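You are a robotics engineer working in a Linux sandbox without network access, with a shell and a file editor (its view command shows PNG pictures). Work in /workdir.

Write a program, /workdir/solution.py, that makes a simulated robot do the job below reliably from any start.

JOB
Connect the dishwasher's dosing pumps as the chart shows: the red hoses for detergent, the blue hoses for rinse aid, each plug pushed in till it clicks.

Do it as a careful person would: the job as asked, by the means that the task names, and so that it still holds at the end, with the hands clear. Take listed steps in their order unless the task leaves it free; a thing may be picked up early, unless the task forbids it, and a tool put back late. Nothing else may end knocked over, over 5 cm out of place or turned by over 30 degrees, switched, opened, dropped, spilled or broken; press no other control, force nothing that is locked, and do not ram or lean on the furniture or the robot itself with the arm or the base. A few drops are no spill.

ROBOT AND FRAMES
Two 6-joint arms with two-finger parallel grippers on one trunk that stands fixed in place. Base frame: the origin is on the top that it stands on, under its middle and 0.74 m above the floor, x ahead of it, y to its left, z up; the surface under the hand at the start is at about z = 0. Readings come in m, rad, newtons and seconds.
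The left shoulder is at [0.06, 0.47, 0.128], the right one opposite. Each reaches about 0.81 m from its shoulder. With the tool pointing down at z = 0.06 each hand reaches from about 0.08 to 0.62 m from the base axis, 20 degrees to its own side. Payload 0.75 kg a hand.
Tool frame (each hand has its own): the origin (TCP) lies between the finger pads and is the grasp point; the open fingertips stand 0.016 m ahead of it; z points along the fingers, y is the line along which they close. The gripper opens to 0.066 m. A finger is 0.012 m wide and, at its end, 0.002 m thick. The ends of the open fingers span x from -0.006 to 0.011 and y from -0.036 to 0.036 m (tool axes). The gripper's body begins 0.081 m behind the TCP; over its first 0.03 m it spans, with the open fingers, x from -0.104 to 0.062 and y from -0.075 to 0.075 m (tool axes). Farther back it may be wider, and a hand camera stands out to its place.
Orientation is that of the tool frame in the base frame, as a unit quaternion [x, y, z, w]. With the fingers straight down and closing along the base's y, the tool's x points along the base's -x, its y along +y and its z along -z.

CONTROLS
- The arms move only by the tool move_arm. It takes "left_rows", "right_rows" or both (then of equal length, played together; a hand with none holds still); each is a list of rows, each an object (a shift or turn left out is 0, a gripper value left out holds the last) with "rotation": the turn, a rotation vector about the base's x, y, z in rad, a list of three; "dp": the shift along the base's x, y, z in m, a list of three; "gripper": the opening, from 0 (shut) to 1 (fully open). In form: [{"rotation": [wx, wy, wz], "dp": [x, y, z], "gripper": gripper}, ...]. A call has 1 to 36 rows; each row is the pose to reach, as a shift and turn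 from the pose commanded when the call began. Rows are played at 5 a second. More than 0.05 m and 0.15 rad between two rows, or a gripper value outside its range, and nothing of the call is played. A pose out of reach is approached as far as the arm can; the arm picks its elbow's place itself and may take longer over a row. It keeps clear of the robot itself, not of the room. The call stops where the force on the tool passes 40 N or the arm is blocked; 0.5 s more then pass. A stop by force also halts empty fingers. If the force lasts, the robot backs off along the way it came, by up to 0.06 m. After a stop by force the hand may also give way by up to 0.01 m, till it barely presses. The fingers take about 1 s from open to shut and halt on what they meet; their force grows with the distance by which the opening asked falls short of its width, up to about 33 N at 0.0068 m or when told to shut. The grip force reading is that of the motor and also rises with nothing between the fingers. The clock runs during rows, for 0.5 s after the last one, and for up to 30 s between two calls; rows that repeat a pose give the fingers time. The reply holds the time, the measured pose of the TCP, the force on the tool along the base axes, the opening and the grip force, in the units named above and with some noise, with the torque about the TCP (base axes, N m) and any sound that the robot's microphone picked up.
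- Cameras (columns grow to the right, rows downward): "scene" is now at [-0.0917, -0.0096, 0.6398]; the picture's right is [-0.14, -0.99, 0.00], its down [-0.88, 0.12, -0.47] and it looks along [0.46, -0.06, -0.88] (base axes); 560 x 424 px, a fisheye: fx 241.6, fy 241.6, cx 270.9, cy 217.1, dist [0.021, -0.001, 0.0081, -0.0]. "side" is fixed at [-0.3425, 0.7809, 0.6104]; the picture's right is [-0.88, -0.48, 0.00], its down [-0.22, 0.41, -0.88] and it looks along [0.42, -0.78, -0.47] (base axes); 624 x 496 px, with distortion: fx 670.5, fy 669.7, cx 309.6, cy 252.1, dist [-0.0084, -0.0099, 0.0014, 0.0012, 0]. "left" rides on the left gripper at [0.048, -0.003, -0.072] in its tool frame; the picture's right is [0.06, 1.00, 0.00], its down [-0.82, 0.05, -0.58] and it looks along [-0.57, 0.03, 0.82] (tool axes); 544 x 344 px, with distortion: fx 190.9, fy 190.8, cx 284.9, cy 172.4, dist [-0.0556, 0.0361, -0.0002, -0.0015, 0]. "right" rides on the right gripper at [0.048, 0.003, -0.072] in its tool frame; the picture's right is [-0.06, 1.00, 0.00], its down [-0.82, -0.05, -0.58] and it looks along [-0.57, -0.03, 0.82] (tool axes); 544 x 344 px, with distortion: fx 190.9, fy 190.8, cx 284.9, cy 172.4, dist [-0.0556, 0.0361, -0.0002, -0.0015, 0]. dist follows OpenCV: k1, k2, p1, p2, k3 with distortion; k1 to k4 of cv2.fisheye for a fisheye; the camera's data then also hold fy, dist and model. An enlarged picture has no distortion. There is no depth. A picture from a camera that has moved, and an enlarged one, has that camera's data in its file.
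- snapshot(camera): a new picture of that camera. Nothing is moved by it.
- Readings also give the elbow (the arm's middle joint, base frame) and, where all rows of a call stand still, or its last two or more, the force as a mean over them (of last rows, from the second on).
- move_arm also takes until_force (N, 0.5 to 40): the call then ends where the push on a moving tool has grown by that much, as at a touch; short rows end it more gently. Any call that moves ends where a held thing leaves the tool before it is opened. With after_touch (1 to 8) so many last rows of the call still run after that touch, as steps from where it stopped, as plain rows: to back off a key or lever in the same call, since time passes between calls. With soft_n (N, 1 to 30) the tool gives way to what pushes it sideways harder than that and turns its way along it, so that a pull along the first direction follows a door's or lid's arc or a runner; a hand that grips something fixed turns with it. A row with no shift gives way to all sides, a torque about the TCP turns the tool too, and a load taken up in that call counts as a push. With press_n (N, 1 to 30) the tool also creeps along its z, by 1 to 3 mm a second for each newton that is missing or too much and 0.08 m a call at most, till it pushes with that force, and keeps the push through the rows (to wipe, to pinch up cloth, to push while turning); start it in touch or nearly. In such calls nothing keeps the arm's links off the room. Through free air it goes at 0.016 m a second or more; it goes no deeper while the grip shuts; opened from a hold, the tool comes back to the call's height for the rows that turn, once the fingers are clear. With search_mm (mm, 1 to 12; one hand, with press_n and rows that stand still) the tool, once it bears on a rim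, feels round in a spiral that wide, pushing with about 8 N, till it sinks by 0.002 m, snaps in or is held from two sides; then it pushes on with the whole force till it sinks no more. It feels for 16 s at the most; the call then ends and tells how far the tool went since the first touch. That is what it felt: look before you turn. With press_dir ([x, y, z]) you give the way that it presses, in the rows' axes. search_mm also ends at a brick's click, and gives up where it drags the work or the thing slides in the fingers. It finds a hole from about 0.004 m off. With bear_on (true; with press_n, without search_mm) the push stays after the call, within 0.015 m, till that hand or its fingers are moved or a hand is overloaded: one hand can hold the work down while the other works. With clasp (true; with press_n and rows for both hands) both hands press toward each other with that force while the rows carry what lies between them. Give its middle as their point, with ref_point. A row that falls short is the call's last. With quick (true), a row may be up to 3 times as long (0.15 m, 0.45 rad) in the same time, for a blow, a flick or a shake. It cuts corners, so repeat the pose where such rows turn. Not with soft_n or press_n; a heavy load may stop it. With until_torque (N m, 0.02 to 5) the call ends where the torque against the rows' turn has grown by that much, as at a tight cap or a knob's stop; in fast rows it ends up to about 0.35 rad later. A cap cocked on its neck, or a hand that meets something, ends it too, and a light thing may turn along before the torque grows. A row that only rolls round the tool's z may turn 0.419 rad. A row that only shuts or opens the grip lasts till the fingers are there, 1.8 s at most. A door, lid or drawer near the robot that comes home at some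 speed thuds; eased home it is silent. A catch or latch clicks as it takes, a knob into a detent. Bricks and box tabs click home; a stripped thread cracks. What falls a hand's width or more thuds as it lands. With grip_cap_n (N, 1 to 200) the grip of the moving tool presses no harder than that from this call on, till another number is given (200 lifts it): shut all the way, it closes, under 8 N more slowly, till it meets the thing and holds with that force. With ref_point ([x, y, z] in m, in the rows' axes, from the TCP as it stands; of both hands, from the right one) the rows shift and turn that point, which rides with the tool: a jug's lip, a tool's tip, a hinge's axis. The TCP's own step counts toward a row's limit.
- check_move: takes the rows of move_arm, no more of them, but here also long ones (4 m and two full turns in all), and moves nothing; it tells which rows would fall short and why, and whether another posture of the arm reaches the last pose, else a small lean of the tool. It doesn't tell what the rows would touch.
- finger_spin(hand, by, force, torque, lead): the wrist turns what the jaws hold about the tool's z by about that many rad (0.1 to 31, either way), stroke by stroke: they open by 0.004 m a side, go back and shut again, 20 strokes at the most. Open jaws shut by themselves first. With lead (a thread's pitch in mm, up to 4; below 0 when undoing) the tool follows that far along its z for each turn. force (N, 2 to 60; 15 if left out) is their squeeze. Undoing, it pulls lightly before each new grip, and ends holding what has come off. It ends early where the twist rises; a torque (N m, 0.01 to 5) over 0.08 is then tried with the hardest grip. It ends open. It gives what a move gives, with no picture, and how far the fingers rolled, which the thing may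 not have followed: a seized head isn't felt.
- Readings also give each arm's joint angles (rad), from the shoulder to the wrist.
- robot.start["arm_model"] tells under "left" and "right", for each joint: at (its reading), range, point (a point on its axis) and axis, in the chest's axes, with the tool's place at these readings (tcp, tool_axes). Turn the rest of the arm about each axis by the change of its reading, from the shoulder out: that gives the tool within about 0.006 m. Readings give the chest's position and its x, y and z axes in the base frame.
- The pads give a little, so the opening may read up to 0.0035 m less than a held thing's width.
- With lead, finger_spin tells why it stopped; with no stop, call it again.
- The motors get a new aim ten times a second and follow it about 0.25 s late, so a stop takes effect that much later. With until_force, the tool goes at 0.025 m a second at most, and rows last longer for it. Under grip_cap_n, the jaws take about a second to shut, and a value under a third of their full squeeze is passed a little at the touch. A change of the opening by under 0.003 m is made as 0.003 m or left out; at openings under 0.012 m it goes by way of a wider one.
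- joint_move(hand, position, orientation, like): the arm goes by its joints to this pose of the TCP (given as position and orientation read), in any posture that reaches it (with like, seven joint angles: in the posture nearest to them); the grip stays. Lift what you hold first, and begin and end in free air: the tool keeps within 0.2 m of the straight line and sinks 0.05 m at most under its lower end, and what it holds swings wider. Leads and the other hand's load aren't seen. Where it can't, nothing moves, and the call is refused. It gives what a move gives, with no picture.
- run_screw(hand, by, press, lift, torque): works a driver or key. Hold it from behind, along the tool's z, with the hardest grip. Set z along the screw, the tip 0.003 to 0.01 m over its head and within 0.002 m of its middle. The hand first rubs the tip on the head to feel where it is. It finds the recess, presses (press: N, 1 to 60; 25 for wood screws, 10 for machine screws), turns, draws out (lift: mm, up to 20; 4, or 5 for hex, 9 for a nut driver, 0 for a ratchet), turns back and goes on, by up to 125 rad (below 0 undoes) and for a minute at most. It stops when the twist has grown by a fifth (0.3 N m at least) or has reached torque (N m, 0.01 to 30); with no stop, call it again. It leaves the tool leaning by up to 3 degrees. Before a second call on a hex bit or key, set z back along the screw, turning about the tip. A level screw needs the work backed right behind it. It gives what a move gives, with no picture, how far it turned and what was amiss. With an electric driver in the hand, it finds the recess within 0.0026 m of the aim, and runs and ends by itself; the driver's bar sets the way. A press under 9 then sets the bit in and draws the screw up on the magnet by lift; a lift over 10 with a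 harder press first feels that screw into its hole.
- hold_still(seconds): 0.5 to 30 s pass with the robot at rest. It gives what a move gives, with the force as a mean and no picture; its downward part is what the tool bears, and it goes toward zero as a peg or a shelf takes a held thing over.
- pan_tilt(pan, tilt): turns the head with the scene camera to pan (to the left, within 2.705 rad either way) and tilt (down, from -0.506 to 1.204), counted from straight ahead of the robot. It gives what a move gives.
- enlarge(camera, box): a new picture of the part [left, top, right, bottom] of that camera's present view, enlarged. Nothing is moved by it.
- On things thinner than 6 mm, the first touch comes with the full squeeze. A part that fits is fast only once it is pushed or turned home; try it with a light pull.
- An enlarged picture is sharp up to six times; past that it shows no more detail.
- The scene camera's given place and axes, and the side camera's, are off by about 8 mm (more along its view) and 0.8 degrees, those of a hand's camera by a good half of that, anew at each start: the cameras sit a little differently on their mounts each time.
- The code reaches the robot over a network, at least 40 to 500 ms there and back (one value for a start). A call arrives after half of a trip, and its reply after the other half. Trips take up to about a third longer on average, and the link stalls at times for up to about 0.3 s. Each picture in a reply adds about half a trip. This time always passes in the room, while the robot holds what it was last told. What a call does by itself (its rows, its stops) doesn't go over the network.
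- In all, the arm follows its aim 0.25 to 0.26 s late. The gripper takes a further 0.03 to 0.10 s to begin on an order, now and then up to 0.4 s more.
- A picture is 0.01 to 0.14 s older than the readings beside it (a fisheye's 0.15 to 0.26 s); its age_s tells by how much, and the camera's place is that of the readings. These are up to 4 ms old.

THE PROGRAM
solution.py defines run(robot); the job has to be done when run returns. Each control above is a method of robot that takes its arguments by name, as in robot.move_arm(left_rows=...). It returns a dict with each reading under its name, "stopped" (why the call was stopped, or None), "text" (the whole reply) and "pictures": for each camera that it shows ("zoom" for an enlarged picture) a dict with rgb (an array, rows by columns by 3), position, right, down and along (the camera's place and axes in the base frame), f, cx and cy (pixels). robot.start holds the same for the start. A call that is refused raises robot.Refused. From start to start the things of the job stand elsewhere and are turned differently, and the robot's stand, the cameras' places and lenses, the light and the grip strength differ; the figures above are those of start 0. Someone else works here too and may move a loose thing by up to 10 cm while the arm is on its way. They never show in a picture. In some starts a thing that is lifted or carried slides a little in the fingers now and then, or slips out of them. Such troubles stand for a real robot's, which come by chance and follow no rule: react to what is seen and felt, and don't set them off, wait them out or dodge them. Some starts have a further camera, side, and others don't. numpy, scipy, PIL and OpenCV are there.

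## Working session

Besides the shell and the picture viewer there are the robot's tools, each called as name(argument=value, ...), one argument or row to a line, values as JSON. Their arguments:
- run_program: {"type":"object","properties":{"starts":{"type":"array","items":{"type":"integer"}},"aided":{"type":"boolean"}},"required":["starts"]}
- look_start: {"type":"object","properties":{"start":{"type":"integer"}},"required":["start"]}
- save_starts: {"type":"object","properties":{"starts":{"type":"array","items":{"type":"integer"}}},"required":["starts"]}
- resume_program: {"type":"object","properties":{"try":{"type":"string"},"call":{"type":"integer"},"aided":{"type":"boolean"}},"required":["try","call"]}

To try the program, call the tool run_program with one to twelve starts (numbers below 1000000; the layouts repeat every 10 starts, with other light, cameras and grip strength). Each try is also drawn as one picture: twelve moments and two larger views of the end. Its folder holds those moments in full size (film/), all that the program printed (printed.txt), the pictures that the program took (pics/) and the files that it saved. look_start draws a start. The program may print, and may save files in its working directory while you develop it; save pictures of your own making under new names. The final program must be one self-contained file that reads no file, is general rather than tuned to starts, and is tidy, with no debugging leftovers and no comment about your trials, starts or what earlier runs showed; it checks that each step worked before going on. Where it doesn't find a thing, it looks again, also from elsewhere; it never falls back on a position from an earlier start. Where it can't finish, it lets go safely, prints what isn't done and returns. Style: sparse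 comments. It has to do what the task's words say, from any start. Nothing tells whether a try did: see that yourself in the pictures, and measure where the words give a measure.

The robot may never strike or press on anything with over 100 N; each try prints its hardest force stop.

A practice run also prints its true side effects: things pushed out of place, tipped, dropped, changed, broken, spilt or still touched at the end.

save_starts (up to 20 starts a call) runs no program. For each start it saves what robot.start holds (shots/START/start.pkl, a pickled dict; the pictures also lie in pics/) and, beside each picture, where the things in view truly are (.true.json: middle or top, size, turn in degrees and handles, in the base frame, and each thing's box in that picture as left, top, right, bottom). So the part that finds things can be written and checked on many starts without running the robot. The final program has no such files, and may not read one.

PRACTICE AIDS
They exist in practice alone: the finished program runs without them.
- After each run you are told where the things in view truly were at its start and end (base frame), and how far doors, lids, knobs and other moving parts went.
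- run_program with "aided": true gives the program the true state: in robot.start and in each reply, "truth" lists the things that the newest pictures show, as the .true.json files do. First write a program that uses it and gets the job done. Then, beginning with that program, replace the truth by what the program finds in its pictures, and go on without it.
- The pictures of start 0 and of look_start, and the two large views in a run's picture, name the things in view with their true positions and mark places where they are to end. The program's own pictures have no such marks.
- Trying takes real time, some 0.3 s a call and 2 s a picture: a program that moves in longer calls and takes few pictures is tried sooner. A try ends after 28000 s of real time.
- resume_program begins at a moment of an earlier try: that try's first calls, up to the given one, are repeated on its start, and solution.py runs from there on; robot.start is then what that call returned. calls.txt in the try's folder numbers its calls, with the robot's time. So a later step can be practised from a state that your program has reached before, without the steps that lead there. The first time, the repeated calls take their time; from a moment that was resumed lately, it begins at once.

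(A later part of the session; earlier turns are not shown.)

```bash
cd /workdir && sed -n 420,800p solution.py
```

```text
            went = (abs(self.joints - before) > 0.001) & (way != 0)
            sag = jacobian @ np.where(went, lead - way * play, np.clip(sag, lead - play, lead + play))
            self.sag = np.clip(sag, -self.MOST_SAG, self.MOST_SAG)

    def press(self, goal, force, point):
        """A short step, with the lead that each joint needs for a force at a point on top."""
        jacobian = self.jacobian(self.joints)
        change = np.linalg.lstsq(jacobian, difference(goal, self.tool), rcond=0.005)[0]
        wrench = np.append(force, np.cross(point - self.tool[:3, 3], force))
        lead = np.clip(change / 0.001, -1, 1) * self.play(goal) + jacobian.T @ wrench / self.STIFFNESS
        step = difference(moved(goal, self.sag + jacobian @ lead), self.aim)
        self.send([moved(self.aim, step * share) for share in (0.5, 1, 1)])

    def grip(self, opening):
        self.send([self.aim] * 2, opening)


def facing(yaw, tilt):
    """The axes of a hand that points down, leant forward by tilt and turned by yaw."""
    return turn(yaw * Z) @ turn(-tilt * Y) @ np.diag([-1.0, 1, -1])


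def heading(frame):
    return np.arctan2(frame[1, 0], frame[0, 0])


class Hand:
    """An arm with its camera. Poses are in the rig's frame, and sights of the rig correct the readings."""

    def __init__(self, robot, side):
        self.robot, self.side, self.arm = robot, side, Arm(robot, side)
        self.lens = Picture(robot.start["pictures"][side])
        self.mount = inverse(self.arm.tool) @ self.lens.camera
        self.tool_view = inverse(self.mount)
        self.rig, self.error = np.eye(4), np.zeros(6)
        self.held = None

    @property
    def pose(self):
        return moved(inverse(self.rig) @ self.arm.tool, self.error)

    @property
    def view(self):
        return self.tool_view @ inverse(self.pose)

    @property
    def plug(self):
        return self.pose @ self.held

    @property
    def depth(self):
        """How far the held plug's tip lies beyond the ports' faces."""
        return apply(self.plug, PLUG_HALF * X)[0]

    def reading(self, goal):
        return self.rig @ moved(goal, -self.error)

    def reaches(self, *goals):
        """Whether the arm can pass through the goals, with some room to spare at the last."""
        goals = [self.reading(goal) for goal in goals]
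        spare = 0.005 * unit((self.arm.hinges[0] - goals[-1][:3, 3]) * [1, 1, 0]) - 0.004 * Z
        return self.arm.reaches(goals + [moved(goals[-1], spare)])

    def go(self, *goals, gripper=None, within=np.inf, pace=0.03):
        """Passes through the goals, and tells whether it got to the last."""
        for _ in range(4):
            self.arm.go([self.reading(goal) for goal in goals], gripper, pace)
            goals, gripper = goals[-1:], None
            miss = np.linalg.norm(difference(goals[0], self.pose)[:3])
            if miss < within or self.arm.stopped:
                break
        return not self.arm.stopped and miss < within + 0.003

    def land(self, goal, within):
        """Comes down to a goal, or to just over the top if the fingers meet that first."""
        sag, idle = self.arm.sag, max(self.arm.force[2], 7)
        for _ in range(4):
            if not self.go(goal):
                return False
            if self.arm.force[2] > idle + 5:
                self.arm.sag, goal = sag, moved(goal, (self.pose[2, 3] + 0.0008 - goal[2, 3]) * Z)
            elif np.linalg.norm(difference(goal, self.pose)[:3]) < within:
                break
        return np.linalg.norm(difference(goal, self.pose)[:3]) < within + 0.003

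    def press(self, goal, force):
        self.arm.press(self.reading(goal), force * self.rig[:3, 0], apply(self.arm.tool @ self.held, 0.02 * X))

    def shoot(self, around=None, half=0.5):
        """A picture from the hand, whole or enlarged around a place."""
        if around is None:
            picture = Picture(self.robot.snapshot(camera=self.side)["pictures"][self.side])
        else:
            half = half * np.array([1, 0.63]) * self.lens.focal
            middle = np.clip(self.lens.pixels(apply(self.view, around)), half, self.lens.size - half)
            box = [int(v) for v in (*(middle - half), *(middle + half))]
            picture = Picture(self.robot.enlarge(camera=self.side, box=box)["pictures"]["zoom"])
        self.arm.tool = picture.camera @ inverse(self.mount)
        return picture

    def fingers(self):
        return [apply(self.tool_view, outline) for outline in finger_outlines(self.arm.width)]

    def find_fingers(self):
        pictures = [self.shoot(), self.shoot(self.pose[:3, 3], 0.45)]
        edges, lens = finger_edges(self.arm.width), np.array([0.0476, self.mount[1, 3], -0.071])
        view = inverse(pose(lens, self.mount[:3, :3]))
        start = search_view(pictures[0], edges, view, lens, step_grid(*[(0.012, 0.002)] * 3, 0, 0, 0), 2)
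        fit = fit_view(pictures, lambda _: edges, view, lens, [0.004] * 3 + [0.006] * 3, [0.03, 0.015, 0.006],
                       start=start)
        if fit.share > 0.7:
            self.tool_view = fit.view
        return fit.share > 0.7

    def find_rig(self, pictures, edges, around, doubt):
        """Fits the rig's edges near a point on it, and corrects the hand's pose by that."""
        view, tcp, outlines = self.view, self.pose[:3, 3], self.fingers()
        if self.held is not None:
            outlines += [plug_outline(self.tool_view @ self.held), apply(self.tool_view @ self.held, HANGING_HOSE)]
        hidden, far = behind(outlines), 0.08 - tcp[0]
        edges = edges[abs(edges[:, 0, 1] - tcp[1]) < 1.3 * far]
        reaches, start = [0.015, 0.01, 0.007, 0.005, 0.003], None
        if doubt > 0.005:
            near = edges[abs(edges[:, 0, 1] - around[1]) < 0.06][::2]
            shifts = step_grid((0.04, 0.01), (0.06, 0.003), (0.04, 0.003), 0, 0, 0)
            turns = step_grid((0.008, 0.004), (0.003, 0.003), (0.003, 0.003), (0.12, 0.02), (0.1, 0.05), (0.15, 0.03))
            for some, steps in ((near, shifts), (edges[::3], turns)):
                view = view @ nudge(search_view(pictures[0], some, view, around, steps, 2, hidden), around)
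            reaches = [0.03, 0.03, 0.02, 0.02, 0.015] + reaches
        else:
            steps = step_grid((2 * doubt, doubt / 2), *[(2 * doubt, min(0.01 * far, doubt / 3))] * 2, 0, 0, 0)
            start = search_view(pictures[0], edges, view, tcp, steps, 1.3, hidden)
        fit = fit_view(pictures, lambda _: edges, view, tcp, [doubt] * 3 + [3 * doubt] * 3, reaches, hidden, start)
        found = fit.share > 0.4 and fit.count > 25
        if found:
            self.error = difference(inverse(fit.view) @ self.tool_view, inverse(self.rig) @ self.arm.tool)
        return found

    def find_port(self, y, doubt):
        """Corrects the hand's pose by a sight of a port; gives the picture, or None."""
        port, edges = np.array([0, y, PORT_Z]), face_edges(y, plugged=self.held is None)
        picture = self.shoot(port + 0.018 * Z, 0.6)
        return picture if self.find_rig([picture], edges, port, doubt) else None

    def find_plug(self, colour, guess, searches):
        """The pose of a plug near a guess, or None; the searches are tried in turn."""
        view, origin, fits = self.view @ guess, np.zeros(3), []
        picture = self.shoot(guess[:3, 3], 0.45 if self.held is None else 0.3)
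        hidden = behind(self.fingers(), 0) if self.held is None else None
        for search in searches:
            spread = np.maximum([limits[0] / 2 if limits else 0 for limits in search], [0.003] * 3 + [0.05] * 3)
            start = search_view(picture, plug_edges(view, colour)[::2], view, origin, step_grid(*search),
                                0.0045 * picture.focal[0], hidden, 0.1)
            fits.append(fit_view([picture], lambda v: plug_edges(v, colour), view, origin, spread,
                                 [0.025, 0.025, 0.015, 0.015, 0.01, 0.005, 0.005], hidden, start))
            if fits[-1].share > 0.7:
                break
        fit = max(fits, key=lambda fit: fit.count)
        return inverse(self.view) @ fit.view if fit.share > 0.42 and fit.count > 100 else None


def find_rig_from_head(whole, closer):
    """The rig's pose in the head camera's frame."""
    view, origin = inverse(whole.camera) @ pose([0.28, 0, 0]), np.zeros(3)
    steps = step_grid((0.11, 0.005), (0.09, 0.005), 0, 0, 0, (0.15, 0.03))
    view = view @ nudge(search_view(whole, RIG_EDGES_FROM_ABOVE[::4], view, origin, steps, 1.5), origin)
    return fit_view(closer, lambda _: RIG_EDGES_FROM_ABOVE, view, origin, [0.02] * 6,
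                    [0.02, 0.02, 0.01, 0.01, 0.005, 0.005, 0.003])


def tint(rgb, colour):
    """How surely each pixel has the hoses' colour, from 0 to 1."""
    red, green, blue = np.moveaxis(np.log(rgb + 8), -1, 0)
    lead = red - np.maximum(green, blue) - 0.4 if colour == "red" else blue - red - 0.35
    return np.float32(np.clip(lead / 0.35, 0, 1))


class Plan:
    """The top in front of the rig as seen from above, a cell to each millimetre."""

    CORNER, SHAPE = np.array([-0.47, -0.5]), (500, 1000)

    def __init__(self, pictures, view):
        self.view = view
        cells = np.dstack([*np.indices(self.SHAPE), np.full(self.SHAPE, 1000 * PLUG_Z)])
        places = apply(view, cells / 1000 + [*self.CORNER, 0])
        self.rgb = np.zeros(self.SHAPE + (3,), np.float32)
        for picture in pictures:
            pixels = picture.pixels(places)
            self.rgb = np.where(picture.inside(pixels)[..., None], sample(picture.smooth, pixels), self.rgb)
        self.tints = {colour: tint(self.rgb, colour) for colour in COLOURS}

    def at(self, image, places):
        return sample(image, 1000 * (np.asarray(places)[..., :2] - self.CORNER)[..., ::-1])

    def cover(self, frame, along, across):
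        """The share that hoses cover of two strips beside a frame's x axis, given in millimetres."""
        across = np.arange(*across)
        places = np.stack(np.meshgrid(np.arange(*along), np.r_[-across, across], 0), -1) / 1000
        return self.at(sum(self.tints.values()), apply(frame, places)).mean()

    def crowding(self, frame):
        """How much lies where the fingers would come down."""
        return self.cover(frame, (-16, 6), (11, 18))

    def clearance(self, without):
        """Each cell's distance from the nearest hose, leaving out what lies along a course."""
        free = np.uint8(sum(self.tints.values()) < 0.5)
        cv2.polylines(free, [np.int32(1000 * (without - self.CORNER)[:, ::-1])], False, 1, 22)
        return cv2.distanceTransform(free, cv2.DIST_L2, 3) / 1000

    def in_line(self, places, height=PLUG_Z):
        """The points at this height that the camera sees in line with these."""
        eye = inverse(self.view)[:3, 3]
        return eye + (places - eye) * (eye[2] - height) / (eye[2] - places[..., 2:])

    def shows_plug(self, y):
        """Whether something of a hose's colour stands out of a port."""
        places = np.linspace([-0.038, y, PORT_Z], [-0.026, y, PORT_Z], 7)
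        return self.at(sum(self.tints.values()), self.in_line(places)).mean() > 0.2

    def in_rig(self, x, y):
        """Whether these cells lie where a canister or a connected plug would show."""
        ports = self.in_line(np.array([[0, y, PORT_Z] for y in PORTS]))[:, 1]
        return (x > 0) & ((abs(y) > 0.278) | (abs(y[:, None] - ports) < 0.014).any(1))

    def with_gleams(self, colour):
        """The tint, with the bright spots beside it filled in."""
        blue = np.uint8(self.rgb[..., 2])
        near = cv2.dilate(self.tints[colour], np.ones((13, 13), np.uint8))
        return np.maximum(self.tints[colour], near * (blue > 1.15 * cv2.medianBlur(blue, 41) + 10))

    def plugs(self, colour, most):
        """Lying plugs as (likeness, pose), the likeliest first."""
        ahead, aside = (np.arange(size) / 1000 + first for size, first in zip(self.SHAPE, self.CORNER))
        free = ~self.in_rig(ahead[:, None] + 0.002, aside)
        plain, filled = self.tints[colour] * free, self.with_gleams(colour) * free
        across, along = np.meshgrid(np.arange(-36, 37), np.arange(-36, 37))
        yaws, scores = np.radians(np.arange(0, 360, 6)), []

        def weigh(image, *parts):
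            return cv2.filter2D(image, -1, np.float32(sum(weight * part / part.sum() for weight, part in parts)))

        for yaw in yaws:
            x, y = along * np.cos(yaw) + across * np.sin(yaw), abs(across * np.cos(yaw) - along * np.sin(yaw))
            half = np.interp(x, [-34, -25, -24, -16], [2.5, 2.5, 4, 7])
            inside = weigh(filled, (0.6, (x > -22) & (x < 9) & (y < half) & (y > 3.5)),
                           (0.15, (abs(x + 7) < 16) & (y <= 3.5)), (0.25, (x > -34) & (x < -23) & (y < half)))
            outside = weigh(plain, (0.35, (x > 13) & (x < 21) & (y < 7)),
                            (0.5, (x > -30) & (x < 13) & (y > half + 2.5) & (y < half + 6)))
            tips = ahead[:, None] + PLUG_HALF * np.cos(yaw) - 0.004, aside + PLUG_HALF * np.sin(yaw)
            scores.append((inside - outside) * ~self.in_rig(*tips))
        best, which, found = np.max(scores, 0), np.argmax(scores, 0), []
        while len(found) < most and best.max() > 0.45:
            cell = np.unravel_index(best.argmax(), best.shape)
            yaw = yaws[which[cell]]
            found.append((best[cell], pose([*(np.array(cell) / 1000 + self.CORNER), PLUG_Z], turn(yaw * Z))))
            ends = [np.round(cell + k * np.array([np.cos(yaw), np.sin(yaw)])).astype(int)[::-1] for k in (-26, 12)]
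            cv2.line(best, *map(tuple, ends), 0, 19)
        return found

    def trace(self, colour, plug, others):
        """For each other plug, the cost and the course of the best hose from this plug to it."""
        image = cv2.GaussianBlur(self.with_gleams(colour), (0, 0), 1.5)
        rears = [self.in_line(apply(p, -PLUG_HALF * X))[:2] for p in [plug] + others]
        courses, yaws, costs = np.array([rears[:1]]), np.array([heading(plug) + np.pi]), np.zeros(1)
        bends, best = np.linspace(-0.4, 0.4, 9), [(np.inf, None)] * len(others)
        for length in np.arange(0.005, 1.15 * HOSE_LENGTH, 0.005):
            yaws = (yaws[:, None] + bends).ravel()
            heads = np.repeat(courses[:, -1], len(bends), 0) + 0.005 * np.column_stack([np.cos(yaws), np.sin(yaws)])
            costs = (costs[:, None] + 10 * bends**2).ravel() + np.clip(1 - self.at(image, heads) / 0.85, 0, 1)
            order = np.argsort(costs)
            cells = np.round(np.column_stack([heads / 0.002, yaws % (2 * np.pi) / 0.2])[order]) @ [1e6, 1e3, 1]
            keep = order[np.sort(np.unique(cells, return_index=True)[1])[:2500]]
            courses = np.concatenate([courses[keep // len(bends)], heads[keep, None]], 1)
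            yaws, costs = yaws[keep], costs[keep]
            for i, other in enumerate(others):
                total = (costs + ((courses[:, -1] - rears[i + 1])**2).sum(1) / 0.004**2
                         + 10 * (1 - np.cos(yaws - heading(other))) + ((length - HOSE_LENGTH) / 0.012)**2)
                if total.min() < best[i][0]:
                    best[i] = total.min(), courses[total.argmin()]
        return best

    def roughness(self, course, i):
        """How much the shading changes along a course near a point; at a crossing, little on the upper hose."""
        way = unit(np.subtract(*course[np.clip([i + 3, i - 3], 0, len(course) - 1)]))
        lines = np.mgrid[-3:3.5:0.5, -9:10].transpose(1, 2, 0) @ [way[::-1] * [1, -1], way] / 1000
        return np.log(self.at(self.rgb, course[i] + lines) + 20).std(1).sum(-1).min()

    def buried(self, course, others, first):
        """How many of a course's first points lie before the last place where it passes under a hose."""
        count = 0
        for other in others + [course[len(course) // 2:]]:
            gaps = np.linalg.norm(course[:first, None] - other, axis=2)
            i, j = np.unravel_index(gaps.argmin(), gaps.shape)
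            if gaps[i, j] < 0.004 and self.roughness(course, i) > 1.3 * self.roughness(other, j):
                count = max(count, i + 1)
        return count

    def pairs(self, colour, ends, count):
        """Up to count pairs of these (likeness, pose) that hoses join: the course from each end, and if it's sure."""
        plugs = [plug for _, plug in ends]
        traces = [self.trace(colour, plug, plugs) for plug in plugs]
        costs = {(i, j): min(traces[i][j][0], traces[j][i][0], 70) + 150 * (2 - ends[i][0] - ends[j][0])
                 for i, j in combinations(range(len(ends)), 2)}
        totals = {way: sum(min(costs[pair], 100) for pair in way)
                  for way in combinations(costs, min(count, len(ends) // 2)) if len(set(sum(way, ()))) == 2 * len(way)}
        best = min(totals, key=totals.get)
        rivals = [way for way in totals if totals[way] < totals[best] + 12]
        return {(i, j): (traces[i][j][1], traces[j][i][1], all((i, j) in way for way in rivals))
                for i, j in best if costs[i, j] < 100}


GAP = 0.38
ENTERED, LATCHED, FLUSH, SEATED = 0.004, 0.0122, 0.013, 0.014
SIGHT_BIAS, PITCH_BIAS = 0.0003, 0.01
HEAD_BOXES = ([85, 110, 290, 335], [250, 110, 455, 335])
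SIDES = {"red": 1, "blue": -1}
Hose = namedtuple("Hose", "colour ends courses port sure")
Task = namedtuple("Task", "cost colour plug mate course buried port sure")

# Ways to hold, as tilt, roll and twist: the skewed ones reach nearer to the shoulder.
PLUG_HOLDS = np.radians([(35, 0, 0), (31, 0, 0), (42, 0, 0), (33, 10, 0), (33, 10, 12), (33, 15, 20), (40, 10, 12),
                         (35, 0, -15)])
HOSE_HOLDS = np.radians([(35, 0, 0), (17, 0, 0), (0, 0, 0), (25, 10, 15)])
FINGERTIP = np.array([0.0087, 0, 0.0154])
HAND_CORNERS = np.array([[-0.104, 0, -0.081], [-0.03, 0.075, -0.081], [-0.03, -0.075, -0.081], [0.07, 0.04, -0.081],
                         [0.07, -0.04, -0.081], [0.05, 0, -0.2], [0, 0.02, 0.01], [0, -0.02, 0.01]])

# Where to seek a plug, as (limit, spacing) on its six axes.
SEEK_LYING = ([(0.016, 0.002), (0.016, 0.002), 0, 0, 0, (0.15, 0.05)],
              [(0.016, 0.002), (0.016, 0.002), 0, (0.26, 0.26), (0.24, 0.08), (0.3, 0.06)])
SEEK_HELD = ([0] * 6, [(0.004, 0.001), (0.001, 0.001), (0.002, 0.001), 0, (0.08, 0.04), 0],
             [(0.012, 0.0015), (0.001, 0.001), (0.005, 0.001), (0.2, 0.2), (0.3, 0.06), 0])
SEEK_IN_PORT = ([(0.009, 0.0015), (0.004, 0.001), (0.002, 0.002), (0.39, 0.13), (0.1, 0.1), 0],)


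def grasp(tilt, roll, twist, below):
    """The hand's pose in the frame of what it takes, its lower fingertip so far below the middle."""
    axes = turn(twist * Z) @ turn(roll * X) @ facing(0, tilt)
    return pose(np.array([-0.008, 0, 0.012 * abs(roll) - below]) - axes @ FINGERTIP, axes)


def clears_rig(tool):
    x, y, z = apply(tool, HAND_CORNERS).T
    return not ((x > 0.002) & (abs(y) < 0.39) & (z < 0.152)).any()


def seated(y, depth=SEATED):
    return pose([depth - PLUG_HALF, y, PORT_Z])


def entering(y, depth, lean, pitch=0.0):
    """A plug's pose with its tip at this depth on a port's axis."""
    tip = pose([depth, y, PORT_Z + SIGHT_BIAS], turn((PITCH_BIAS + pitch) * Y) @ turn(lean * X))
    return tip @ pose(-PLUG_HALF * X)


def links(colour):
    ports = [y for _, y in CHART[colour]]
    return ports[:2], ports[2:]


def loop(a, b):
    """Roughly where a hose comes to lie between two ports."""
    angles = np.linspace(0, np.pi, 40)
    depth = np.sqrt((HOSE_LENGTH / 2.2)**2 - ((a - b) / 2)**2)
    return np.column_stack([-0.034 - depth * np.sin(angles)**0.7, (a + b) / 2 + (a - b) / 2 * np.cos(angles)])


def bends_left(course):
    steps = np.diff(course @ [1, 1j])
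    return np.angle(steps[1:] / steps[:-1]).sum() > 0


def nearness(places, place, width):
    return np.exp(-((np.reshape(places, (-1, 2)) - place)**2).sum(1).min() / width**2)


class Job:
    def __init__(self, robot):
```

```bash
cd /workdir && sed -n 800,1177p solution.py
```

```text
    def __init__(self, robot):
        self.robot = robot
        self.hands = {"red": Hand(robot, "left"), "blue": Hand(robot, "right")}
        self.filled, self.latched = set(), set()
        self.snags = []

    def park(self, hand):
        home = pose([0.2, hand.arm.hinges[0, 1], 0.3], facing(0, 0.3))
        for _ in range(3):
            over = moved(hand.pose, max(0, 0.14 - hand.pose[2, 3]) * np.array([-0.2, 0, 1]))
            if hand.go(over, inverse(hand.rig) @ home, within=0.03):
                break

    def head_pictures(self):
        return [Picture(self.robot.enlarge(camera="scene", box=box)["pictures"]["zoom"]) for box in HEAD_BOXES]

    def find_rig(self):
        for pan, tilt in ((0, 1.15), (0.1, 1.08), (-0.1, 1.2)):
            self.robot.pan_tilt(pan=pan, tilt=tilt)
            whole = Picture(self.robot.snapshot(camera="scene")["pictures"]["scene"])
            fit = find_rig_from_head(whole, self.head_pictures())
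            if fit.share > 0.4:
                self.head_view, rig, along = fit.view, whole.camera @ fit.view, whole.camera[:3, 2]
                for hand in self.hands.values():
                    hand.rig = pose(rig[:3, 3] - along * rig[2, 3] / along[2], turn(heading(rig) * Z))
                return True
        return False

    def line_up(self, colour):
        """Sets a hand's readings right by sights of its own fingers and of its pump."""
        hand, pump = self.hands[colour], np.array([0, np.mean([y for _, y in CHART[colour][1:3]]), 0.065])

        def fingers(aside):
            over = pose([-0.15, pump[1] + aside, 0.2], facing(0, -0.2))
            return hand.go(over, moved(over, -0.11 * Z), gripper=1) and hand.find_fingers()

        def sight(back, aside, doubt):
            hand.go(pose([-back, pump[1] + aside, 0.03 + 0.8 * back], facing(0, 0.6)), within=0.008)
            return hand.find_rig([hand.shoot(), hand.shoot(pump, 0.6)], RIG_EDGES, pump, doubt)

        found = (any(fingers(aside) for aside in (0, 0.04, -0.04, 0.08))
                 and any(sight(0.11, aside, 0.02) and sight(0.06, 0, 0.003) for aside in (0, 0.02, -0.02)))
        self.park(hand)
        return found

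    def plan_from_hand(self, colour):
        hand = self.hands[colour]
        hand.go(pose([-0.16, SIDES[colour] * 0.18, 0.34], facing(0, 0)), gripper=0, within=0.005)
        closer = [hand.shoot(np.array([-0.13, SIDES[colour] * y, 0]), 0.5) for y in (0.06, 0.3)]
        plan = Plan([hand.shoot()] + closer, hand.view)
        self.park(hand)
        return plan

    def hoses(self, plan, colour):
        """The unfinished hoses; a hose's port is the one that its first end sits in, if any."""
        begun = [y for link in links(colour) for y in link if self.filled & set(link) == {y}]
        count = sum(not set(link) <= self.filled for link in links(colour))
        if not count:
            return []
        ends = [(1, seated(y)) for y in begun] + plan.plugs(colour, 2 * count - len(begun) + 3)
        return [Hose(colour, (ends[i][1], ends[j][1]), courses, begun[i] if i < len(begun) else None, sure or not begun)
                for (i, j), (*courses, sure) in plan.pairs(colour, ends, count).items() if j >= len(begun)]

    def tasks(self, plan, colours):
        """What could be done next, the most promising first."""
        hoses = [hose for colour in colours for hose in self.hoses(plan, colour)]
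        loops = [plan.trace(colour, seated(a), [seated(b)])[0][1]
                 for colour in COLOURS for a, b in links(colour) if {a, b} <= self.filled]
        tasks = []
        for hose in hoses:
            hand, others = self.hands[hose.colour], [other for other in hoses if other is not hose]
            lying = loops + [other.courses[0] for other in others]
            ways = [(end, mate, course, plan.buried(course, lying, 16))
                    for end, mate, course in zip(hose.ends, hose.ends[::-1], hose.courses)]
            shoulder = apply(inverse(hand.rig), hand.arm.hinges[0])[:2]
            for link in links(hose.colour):
                if hose.port in link:
                    tasks.append(Task(-3, hose.colour, *ways[1], link[1 - link.index(hose.port)], hose.sure))
                if hose.port is not None or self.filled & set(link):
                    continue
                covers = sum(nearness(loop(*link), end[:2, 3], 0.03) for other in others for end in other.ends)
                astray = abs(np.mean(link) - np.mean([end[1, 3] for end in hose.ends]))
                for end, mate, course, buried in ways:
                    port = max(link) if bends_left(course) else min(link)
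                    carry, spread = seated(port)[:2, 3] - end[:2, 3], unit(mate[:2, 3] - end[:2, 3])
                    swung = mate[:2, 3] + 0.4 * carry + 0.045 * spread
                    cramped = np.clip((0.21 - np.linalg.norm(swung - shoulder)) / 0.03, 0, 1)
                    crossed = max((nearness(other, swung, 0.03) for other in lying), default=0)
                    beneath = bool(buried or plan.buried(course, lying, 30))
                    cost = 0.2 * covers + 5 * astray + 0.3 * crossed + 0.3 * cramped + 0.8 * beneath
                    tasks.append(Task(cost, hose.colour, end, mate, course, buried, port, hose.sure))
        tasks.sort(key=lambda task: task.cost + 2 * plan.crowding(task.plug) + 0.1 * self.snagged(task.plug)**2)
        return [task for task in tasks if self.snagged(task.plug) < 6]

    def snagged(self, plug):
        """How often a plug has given trouble where it lies."""
        return sum(np.linalg.norm(place - plug[:2, 3]) < 0.025 for place in self.snags)

    def overhung(self, thing, back=0.055):
        """Whether a connected plug or its hose stands over something that lies on the top."""
        return thing[0, 3] > -back and any(abs(thing[1, 3] - y) < 0.025 for y in self.filled)

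    def hold_for(self, colour, thing, ways=PLUG_HOLDS, below=0.0058):
        hand = self.hands[colour]
        if thing[2, 3] < PORT_Z / 2 and self.overhung(thing):
            return None
        for tilt, roll, twist in ways * [1, SIDES[colour], SIDES[colour]]:
            hold = grasp(tilt, roll, twist, below)
            if clears_rig(thing @ hold) and hand.reaches(*self.descent(hand, thing @ hold), thing @ hold):
                return hold
        return None

    def descent(self, hand, goal):
        over = moved(goal, (0.12 - goal[2, 3]) * Z)
        return moved(hand.pose, difference(over, hand.pose) / 2), over, moved(goal, 0.03 * Z)

    def step(self, plan, tasks):
        """Connects one plug, or else draws the most promising one to where it can be taken."""
        for task in (task for task in tasks if task.cost < tasks[0].cost + 0.25):
            snags, crowded = self.snagged(task.plug), plan.crowding(task.plug) > 0.16
            clear = snags % 3 == 2 if task.buried else snags % 2 == 1 if crowded else snags % 3 < 2
            hold = self.hold_for(task.colour, task.plug) if clear and task.sure else None
            if hold is not None:
                break
        else:
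            task = tasks[0]
        hand = self.hands[task.colour]
        if hold is None:
            self.draw_clear(plan, task)
        elif self.pick(plan, task, hold):
            self.connect(plan, task)
        if task.port not in self.filled:
            self.snags.append(task.plug[:2, 3])
        self.let_go(hand)
        self.park(hand)

    def connect(self, plan, task):
        hand = self.hands[task.colour]
        taken = hand.pose
        if plan.cover(task.plug, (-20, 35), (11, 24)) + plan.cover(task.plug, (16, 35), (0, 11)) > 0.05:
            hand.go(moved(hand.pose, apply(task.plug, [-0.035, 0, 0.003]) - task.plug[:3, 3]), pace=0.01)
        if self.insert(task.colour, task.port):
            self.filled.add(task.port)
            self.latched.add(task.port)
        elif hand.depth > ENTERED:
            self.let_go(hand)
            self.secure(task.colour, task.port)
        elif hand.arm.width > 0.01:
            self.put_back(hand, taken)

    def free_spot(self, plan, task):
        """A place clear of the hoses and within reach, near to where the hose's own bend would lay the plug."""
        hand, plug = self.hands[task.colour], task.plug[:3, 3]
        rest = apply(task.mate, (1 if bends_left(task.course) else -1) * HOSE_SPREAD * Y)
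        spots = np.mgrid[-0.18:-0.055:0.01, plug[1] - 0.15:plug[1] + 0.15:0.01, 0:1].reshape(3, -1).T
        clearance = plan.clearance(np.vstack([apply(task.plug, 0.012 * X)[:2], task.course[:24]]))
        room = np.min([plan.at(clearance, spots + x * X) for x in (-0.03, -0.01, 0.01, 0.03)], 0)
        shoulder, trunk = apply(inverse(hand.rig), [hand.arm.hinges[0], np.zeros(3)])

        def apart(place):
            return np.linalg.norm(spots[:, :2] - place[:2], axis=1)

        shortfalls = [0.035 - room, 0.24 - apart(shoulder), 0.17 - apart(trunk), 0.04 - apart(plug),
                      apart(task.course[-1]) - 0.7 * HOSE_LENGTH]
        return spots[np.argmin(0.5 * apart(plug) + apart(rest) + 7 * np.clip(shortfalls, 0, None).sum(0))]

    def draw_clear(self, plan, task):
        """Takes the hose behind a plug that can't be taken; draws it out from under others, or to a free spot."""
        hand, course, plug = self.hands[task.colour], task.course, task.plug[:3, 3] * [1, 1, 0]
        for i in range(task.buried + 3, len(course) // 2, 2):
            ahead = unit(course[i - 2] - course[i + 2])
            yaw = (np.arctan2(ahead[1], ahead[0]) + np.pi / 2) % np.pi - np.pi / 2
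            part = pose([*course[i], 0], turn(yaw * Z))
            clear = plan.cover(part, (-16, 16), (7, 18)) < 0.03 and not self.overhung(part, 0.11)
            hold = self.hold_for(task.colour, part, HOSE_HOLDS, 0.002) if clear else None
            if hold is not None:
                break
        else:
            return
        goal = part @ hold
        if not (hand.go(*self.descent(hand, goal), gripper=0.45, within=0.004) and hand.land(goal, 0.002)):
            return
        hand.arm.grip(0)
        if 0.002 < hand.arm.width < 0.01:
            grip, hemmed = hand.pose, plan.crowding(task.plug) > 0.05 or plug[0] > -0.04
            back = (0.06 if task.buried else 0.03 * hemmed) * np.append(-ahead, 0)
            if task.buried:
                goal = moved(grip, back)
            else:
                swing = np.clip(-heading(task.plug), -0.6, 0.6) * (i < 12) * Z
                goal = nudge(np.append(self.free_spot(plan, task) - plug, swing), plug) @ grip
            hand.go(moved(grip, back + 0.008 * Z), moved(goal, 0.015 * Z), moved(goal, 0.002 * Z), pace=0.012)

    def pick(self, plan, task, hold):
        """Takes a plug that lies on the top, or else hangs above it by its hose."""
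        hand = self.hands[task.colour]
        for height in (PLUG_Z, 0.035, 0.021):
            guess = pose(plan.in_line(task.plug[:3, 3], height), task.plug[:3, :3])
            if not hand.go(*self.descent(hand, guess @ hold), gripper=GAP + 0.2 * abs(hold[0, 1]), within=0.004):
                break
            plug = hand.find_plug(task.colour, guess, SEEK_LYING)
            if plug is not None:
                return self.close_on(task.colour, plug, hold)
        return False

    def close_on(self, colour, plug, hold):
        hand = self.hands[colour]
        if not hand.go(moved(plug @ hold, 0.006 * Z), within=0.002):
            return False
        plug = hand.find_plug(colour, plug, SEEK_LYING)
        if plug is None or not hand.land(plug @ hold, 0.0012):
            return False
        hand.arm.grip(0)
        if hand.arm.stopped:
            return False
        held = inverse(hand.pose) @ plug
        axis = unit(held[:3, 0] * [1, 0, 1])
        hand.held = pose(held[:3, 3] * [1, 0, 1], np.column_stack([axis, Y, np.cross(axis, Y)]))
        return self.check_grip(colour)

    def check_grip(self, colour):
        """Measures how the plug sits in the fingers, and tells whether it can be pushed home so."""
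        hand = self.hands[colour]
        plug = hand.find_plug(colour, hand.plug, SEEK_HELD) if 0.012 < hand.arm.width < 0.0165 else None
        if plug is None:
            return False
        hand.held = inverse(hand.pose) @ plug
        return 0.48 < np.arcsin(hand.held[2, 0]) < 0.9 and apply(inverse(hand.held), FINGERTIP)[0] < -0.001

    def insert(self, colour, y):
        hand, aside = self.hands[colour], np.zeros(3)

        def at(depth, pitch=0.0):
            return moved(entering(y, depth, lean, pitch), aside) @ inverse(hand.held)

        def sight(doubt):
            return self.check_grip(colour) and hand.find_port(y, doubt)

        start = hand.pose
        for lean in np.sign(y) * np.radians([0, 10, 20, 30, 40]):
            lifted = moved(start, [min(0, at(-0.024)[0, 3] - start[0, 3]), 0, 0.06])
            way = lifted, moved(at(-0.024), 0.03 * Z), at(-0.024)
            if hand.reaches(*way):
                break
        hand.go(*way, within=0.004, pace=0.02)
        if hand.arm.stopped or not sight(0.004):
            return False
        for attempt in range(8):
            aside = 0.0008 * (attempt > 1) * turn(2.4 * attempt * X) @ Z
            hand.go(at(-0.014), within=0.0015)
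            if not sight(0.0015):
                return False
            hand.go(at(-0.003), within=0.0007)
            if self.push(hand, at):
                return True
            if hand.depth > LATCHED:
                return False
        hand.go(at(-0.014))
        return False

    def push(self, hand, at, most=26):
        """Pushes along the port's axis till it clicks: harder while the plug sticks, and at last rocking it."""
        force, rock, hand.arm.clicked = 0, 0, False
        for _ in range(25):
            before = hand.depth
            hand.press(at(before + 0.0015, rock), force)
            if hand.depth - before < 0.0008:
                force += 4 if hand.depth > ENTERED and force < 18 else 2
                rock = 0 if force < 20 else -0.035 if rock > 0 else 0.035
            if hand.arm.clicked or hand.arm.stopped or force > (most if hand.depth > ENTERED else 12):
                break
        if not hand.arm.clicked:
            hand.press(at(hand.depth + 0.0003), 6)
        if hand.arm.clicked:
            # The push stays on till the fingers open, so that they can't draw the plug back.
            for force in (14, 17, 10):
                hand.press(at(hand.depth + 0.0003), force)
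        return hand.arm.clicked

    def secure(self, colour, y):
        """Looks at a port from close by, and pushes home a plug that stands out of it."""
        hand, heard, pushed = self.hands[colour], y in self.latched, False
        hold = self.hold_for(colour, seated(y), PLUG_HOLDS[[0, 3, 5]] * [1, 1, 0], 0.005)
        for _ in range(0 if hold is None else 4):
            near = seated(y, 0.006) @ hold
            hand.go(moved(near, 0.05 * Z - 0.01 * X), moved(near, 0.022 * Z - 0.01 * X), gripper=1, within=0.003)
            picture = hand.find_port(y, 0.004)
            if picture is None:
                continue
            mouth = picture.pixels(apply(hand.view, ring_edges(np.array([0, y, PORT_Z]), 0.002, X, 12)[:, 0]))
            if tint(sample(picture.smooth, mouth), colour).mean() < 0.3:
                self.filled.discard(y)
                self.latched.discard(y)
                break
            plug = hand.find_plug(colour, seated(y, 0.008), SEEK_IN_PORT)
            if plug is None:
                continue
            self.filled.add(y)
            # Seen from behind and above, a plug that seems higher than its port lies deeper.
            if apply(plug, PLUG_HALF * X)[0] + plug[2, 3] - PORT_Z > (LATCHED if heard and pushed else FLUSH):
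                self.latched.add(y)
                break
            self.latched.discard(y)
            hand.arm.grip(GAP)
            if self.close_on(colour, plug, hold):
                lean = turn_vector(hand.plug[:3, :3])[0]
                heard |= self.push(hand, lambda depth, pitch=0.0: entering(y, depth, lean, pitch) @ inverse(hand.held),
                                   most=12 if heard and not pushed else 26)
                pushed = True
            self.let_go(hand)

    def let_go(self, hand):
        if hand.arm.width < 0.9 * GAP * 0.066:
            hand.arm.grip(GAP)
            hand.go(moved(hand.pose, 0.01 * Z - 0.025 * hand.pose[:3, 2]), pace=0.015)
        hand.held = None

    def put_back(self, hand, taken):
        back = moved(hand.pose, min(0, -0.015 - hand.depth) * X)
        if hand.go(back, moved(taken, 0.04 * Z), moved(taken, 0.008 * Z), pace=0.015):
            hand.land(moved(taken, 0.002 * Z), 0.003)

    def inspect(self, ports):
        for colour, hand in self.hands.items():
            own = sorted((y for _, y in CHART[colour] if y in ports), key=abs, reverse=True)
            for y in own:
                self.secure(colour, y)
                hand.go(moved(hand.pose, 0.03 * Z))
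            if own:
                self.park(hand)

    def missing(self):
        return [f"{colour} {name}" for colour in CHART for name, y in CHART[colour] if y not in self.latched]

    def work(self):
        """Does the job, and gives what is left undone."""
        for hand in self.hands.values():
            self.park(hand)
        if not (self.find_rig() and all(self.line_up(colour) for colour in COLOURS)):
            return "nothing is connected, the pumps could not be made out"
        idle = 0
        for _ in range(80):
            plan = Plan(self.head_pictures(), self.head_view)
            self.inspect([y for y in self.filled if not plan.shows_plug(y)])
            tasks = self.tasks(plan, COLOURS)
            for colour in COLOURS:
                if not tasks and any(y not in self.filled for _, y in CHART[colour]):
                    plan = self.plan_from_hand(colour)
                    tasks = self.tasks(plan, [colour])
            if tasks:
                self.step(plan, tasks)
                continue
            self.inspect(PORTS)
            idle, self.snags = idle + 1, []
            if not self.missing() or idle > 2:
                break
        else:
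            self.inspect(PORTS)
        if self.missing():
            return "no plug is home in " + ", ".join(self.missing())
        plan = Plan(self.head_pictures(), self.head_view)
        for colour in COLOURS:
            pairs = plan.pairs(colour, [(1, seated(y)) for _, y in CHART[colour]], 2)
            if any(sure and pair not in ((0, 1), (2, 3)) for pair, (_, _, sure) in pairs.items()):
                return f"the {colour} hoses don't seem to run as the chart shows"
        return None


def run(robot):
    job = Job(robot)
    try:
        undone = job.work()
    except robot.Refused as refusal:
        undone = f"a call was refused ({refusal}); open ports: " + ", ".join(job.missing())
        for hand in job.hands.values():
            job.let_go(hand)
            job.park(hand)
    print("Not done: " + undone if undone else "All eight plugs are clicked in as the chart shows.")
```

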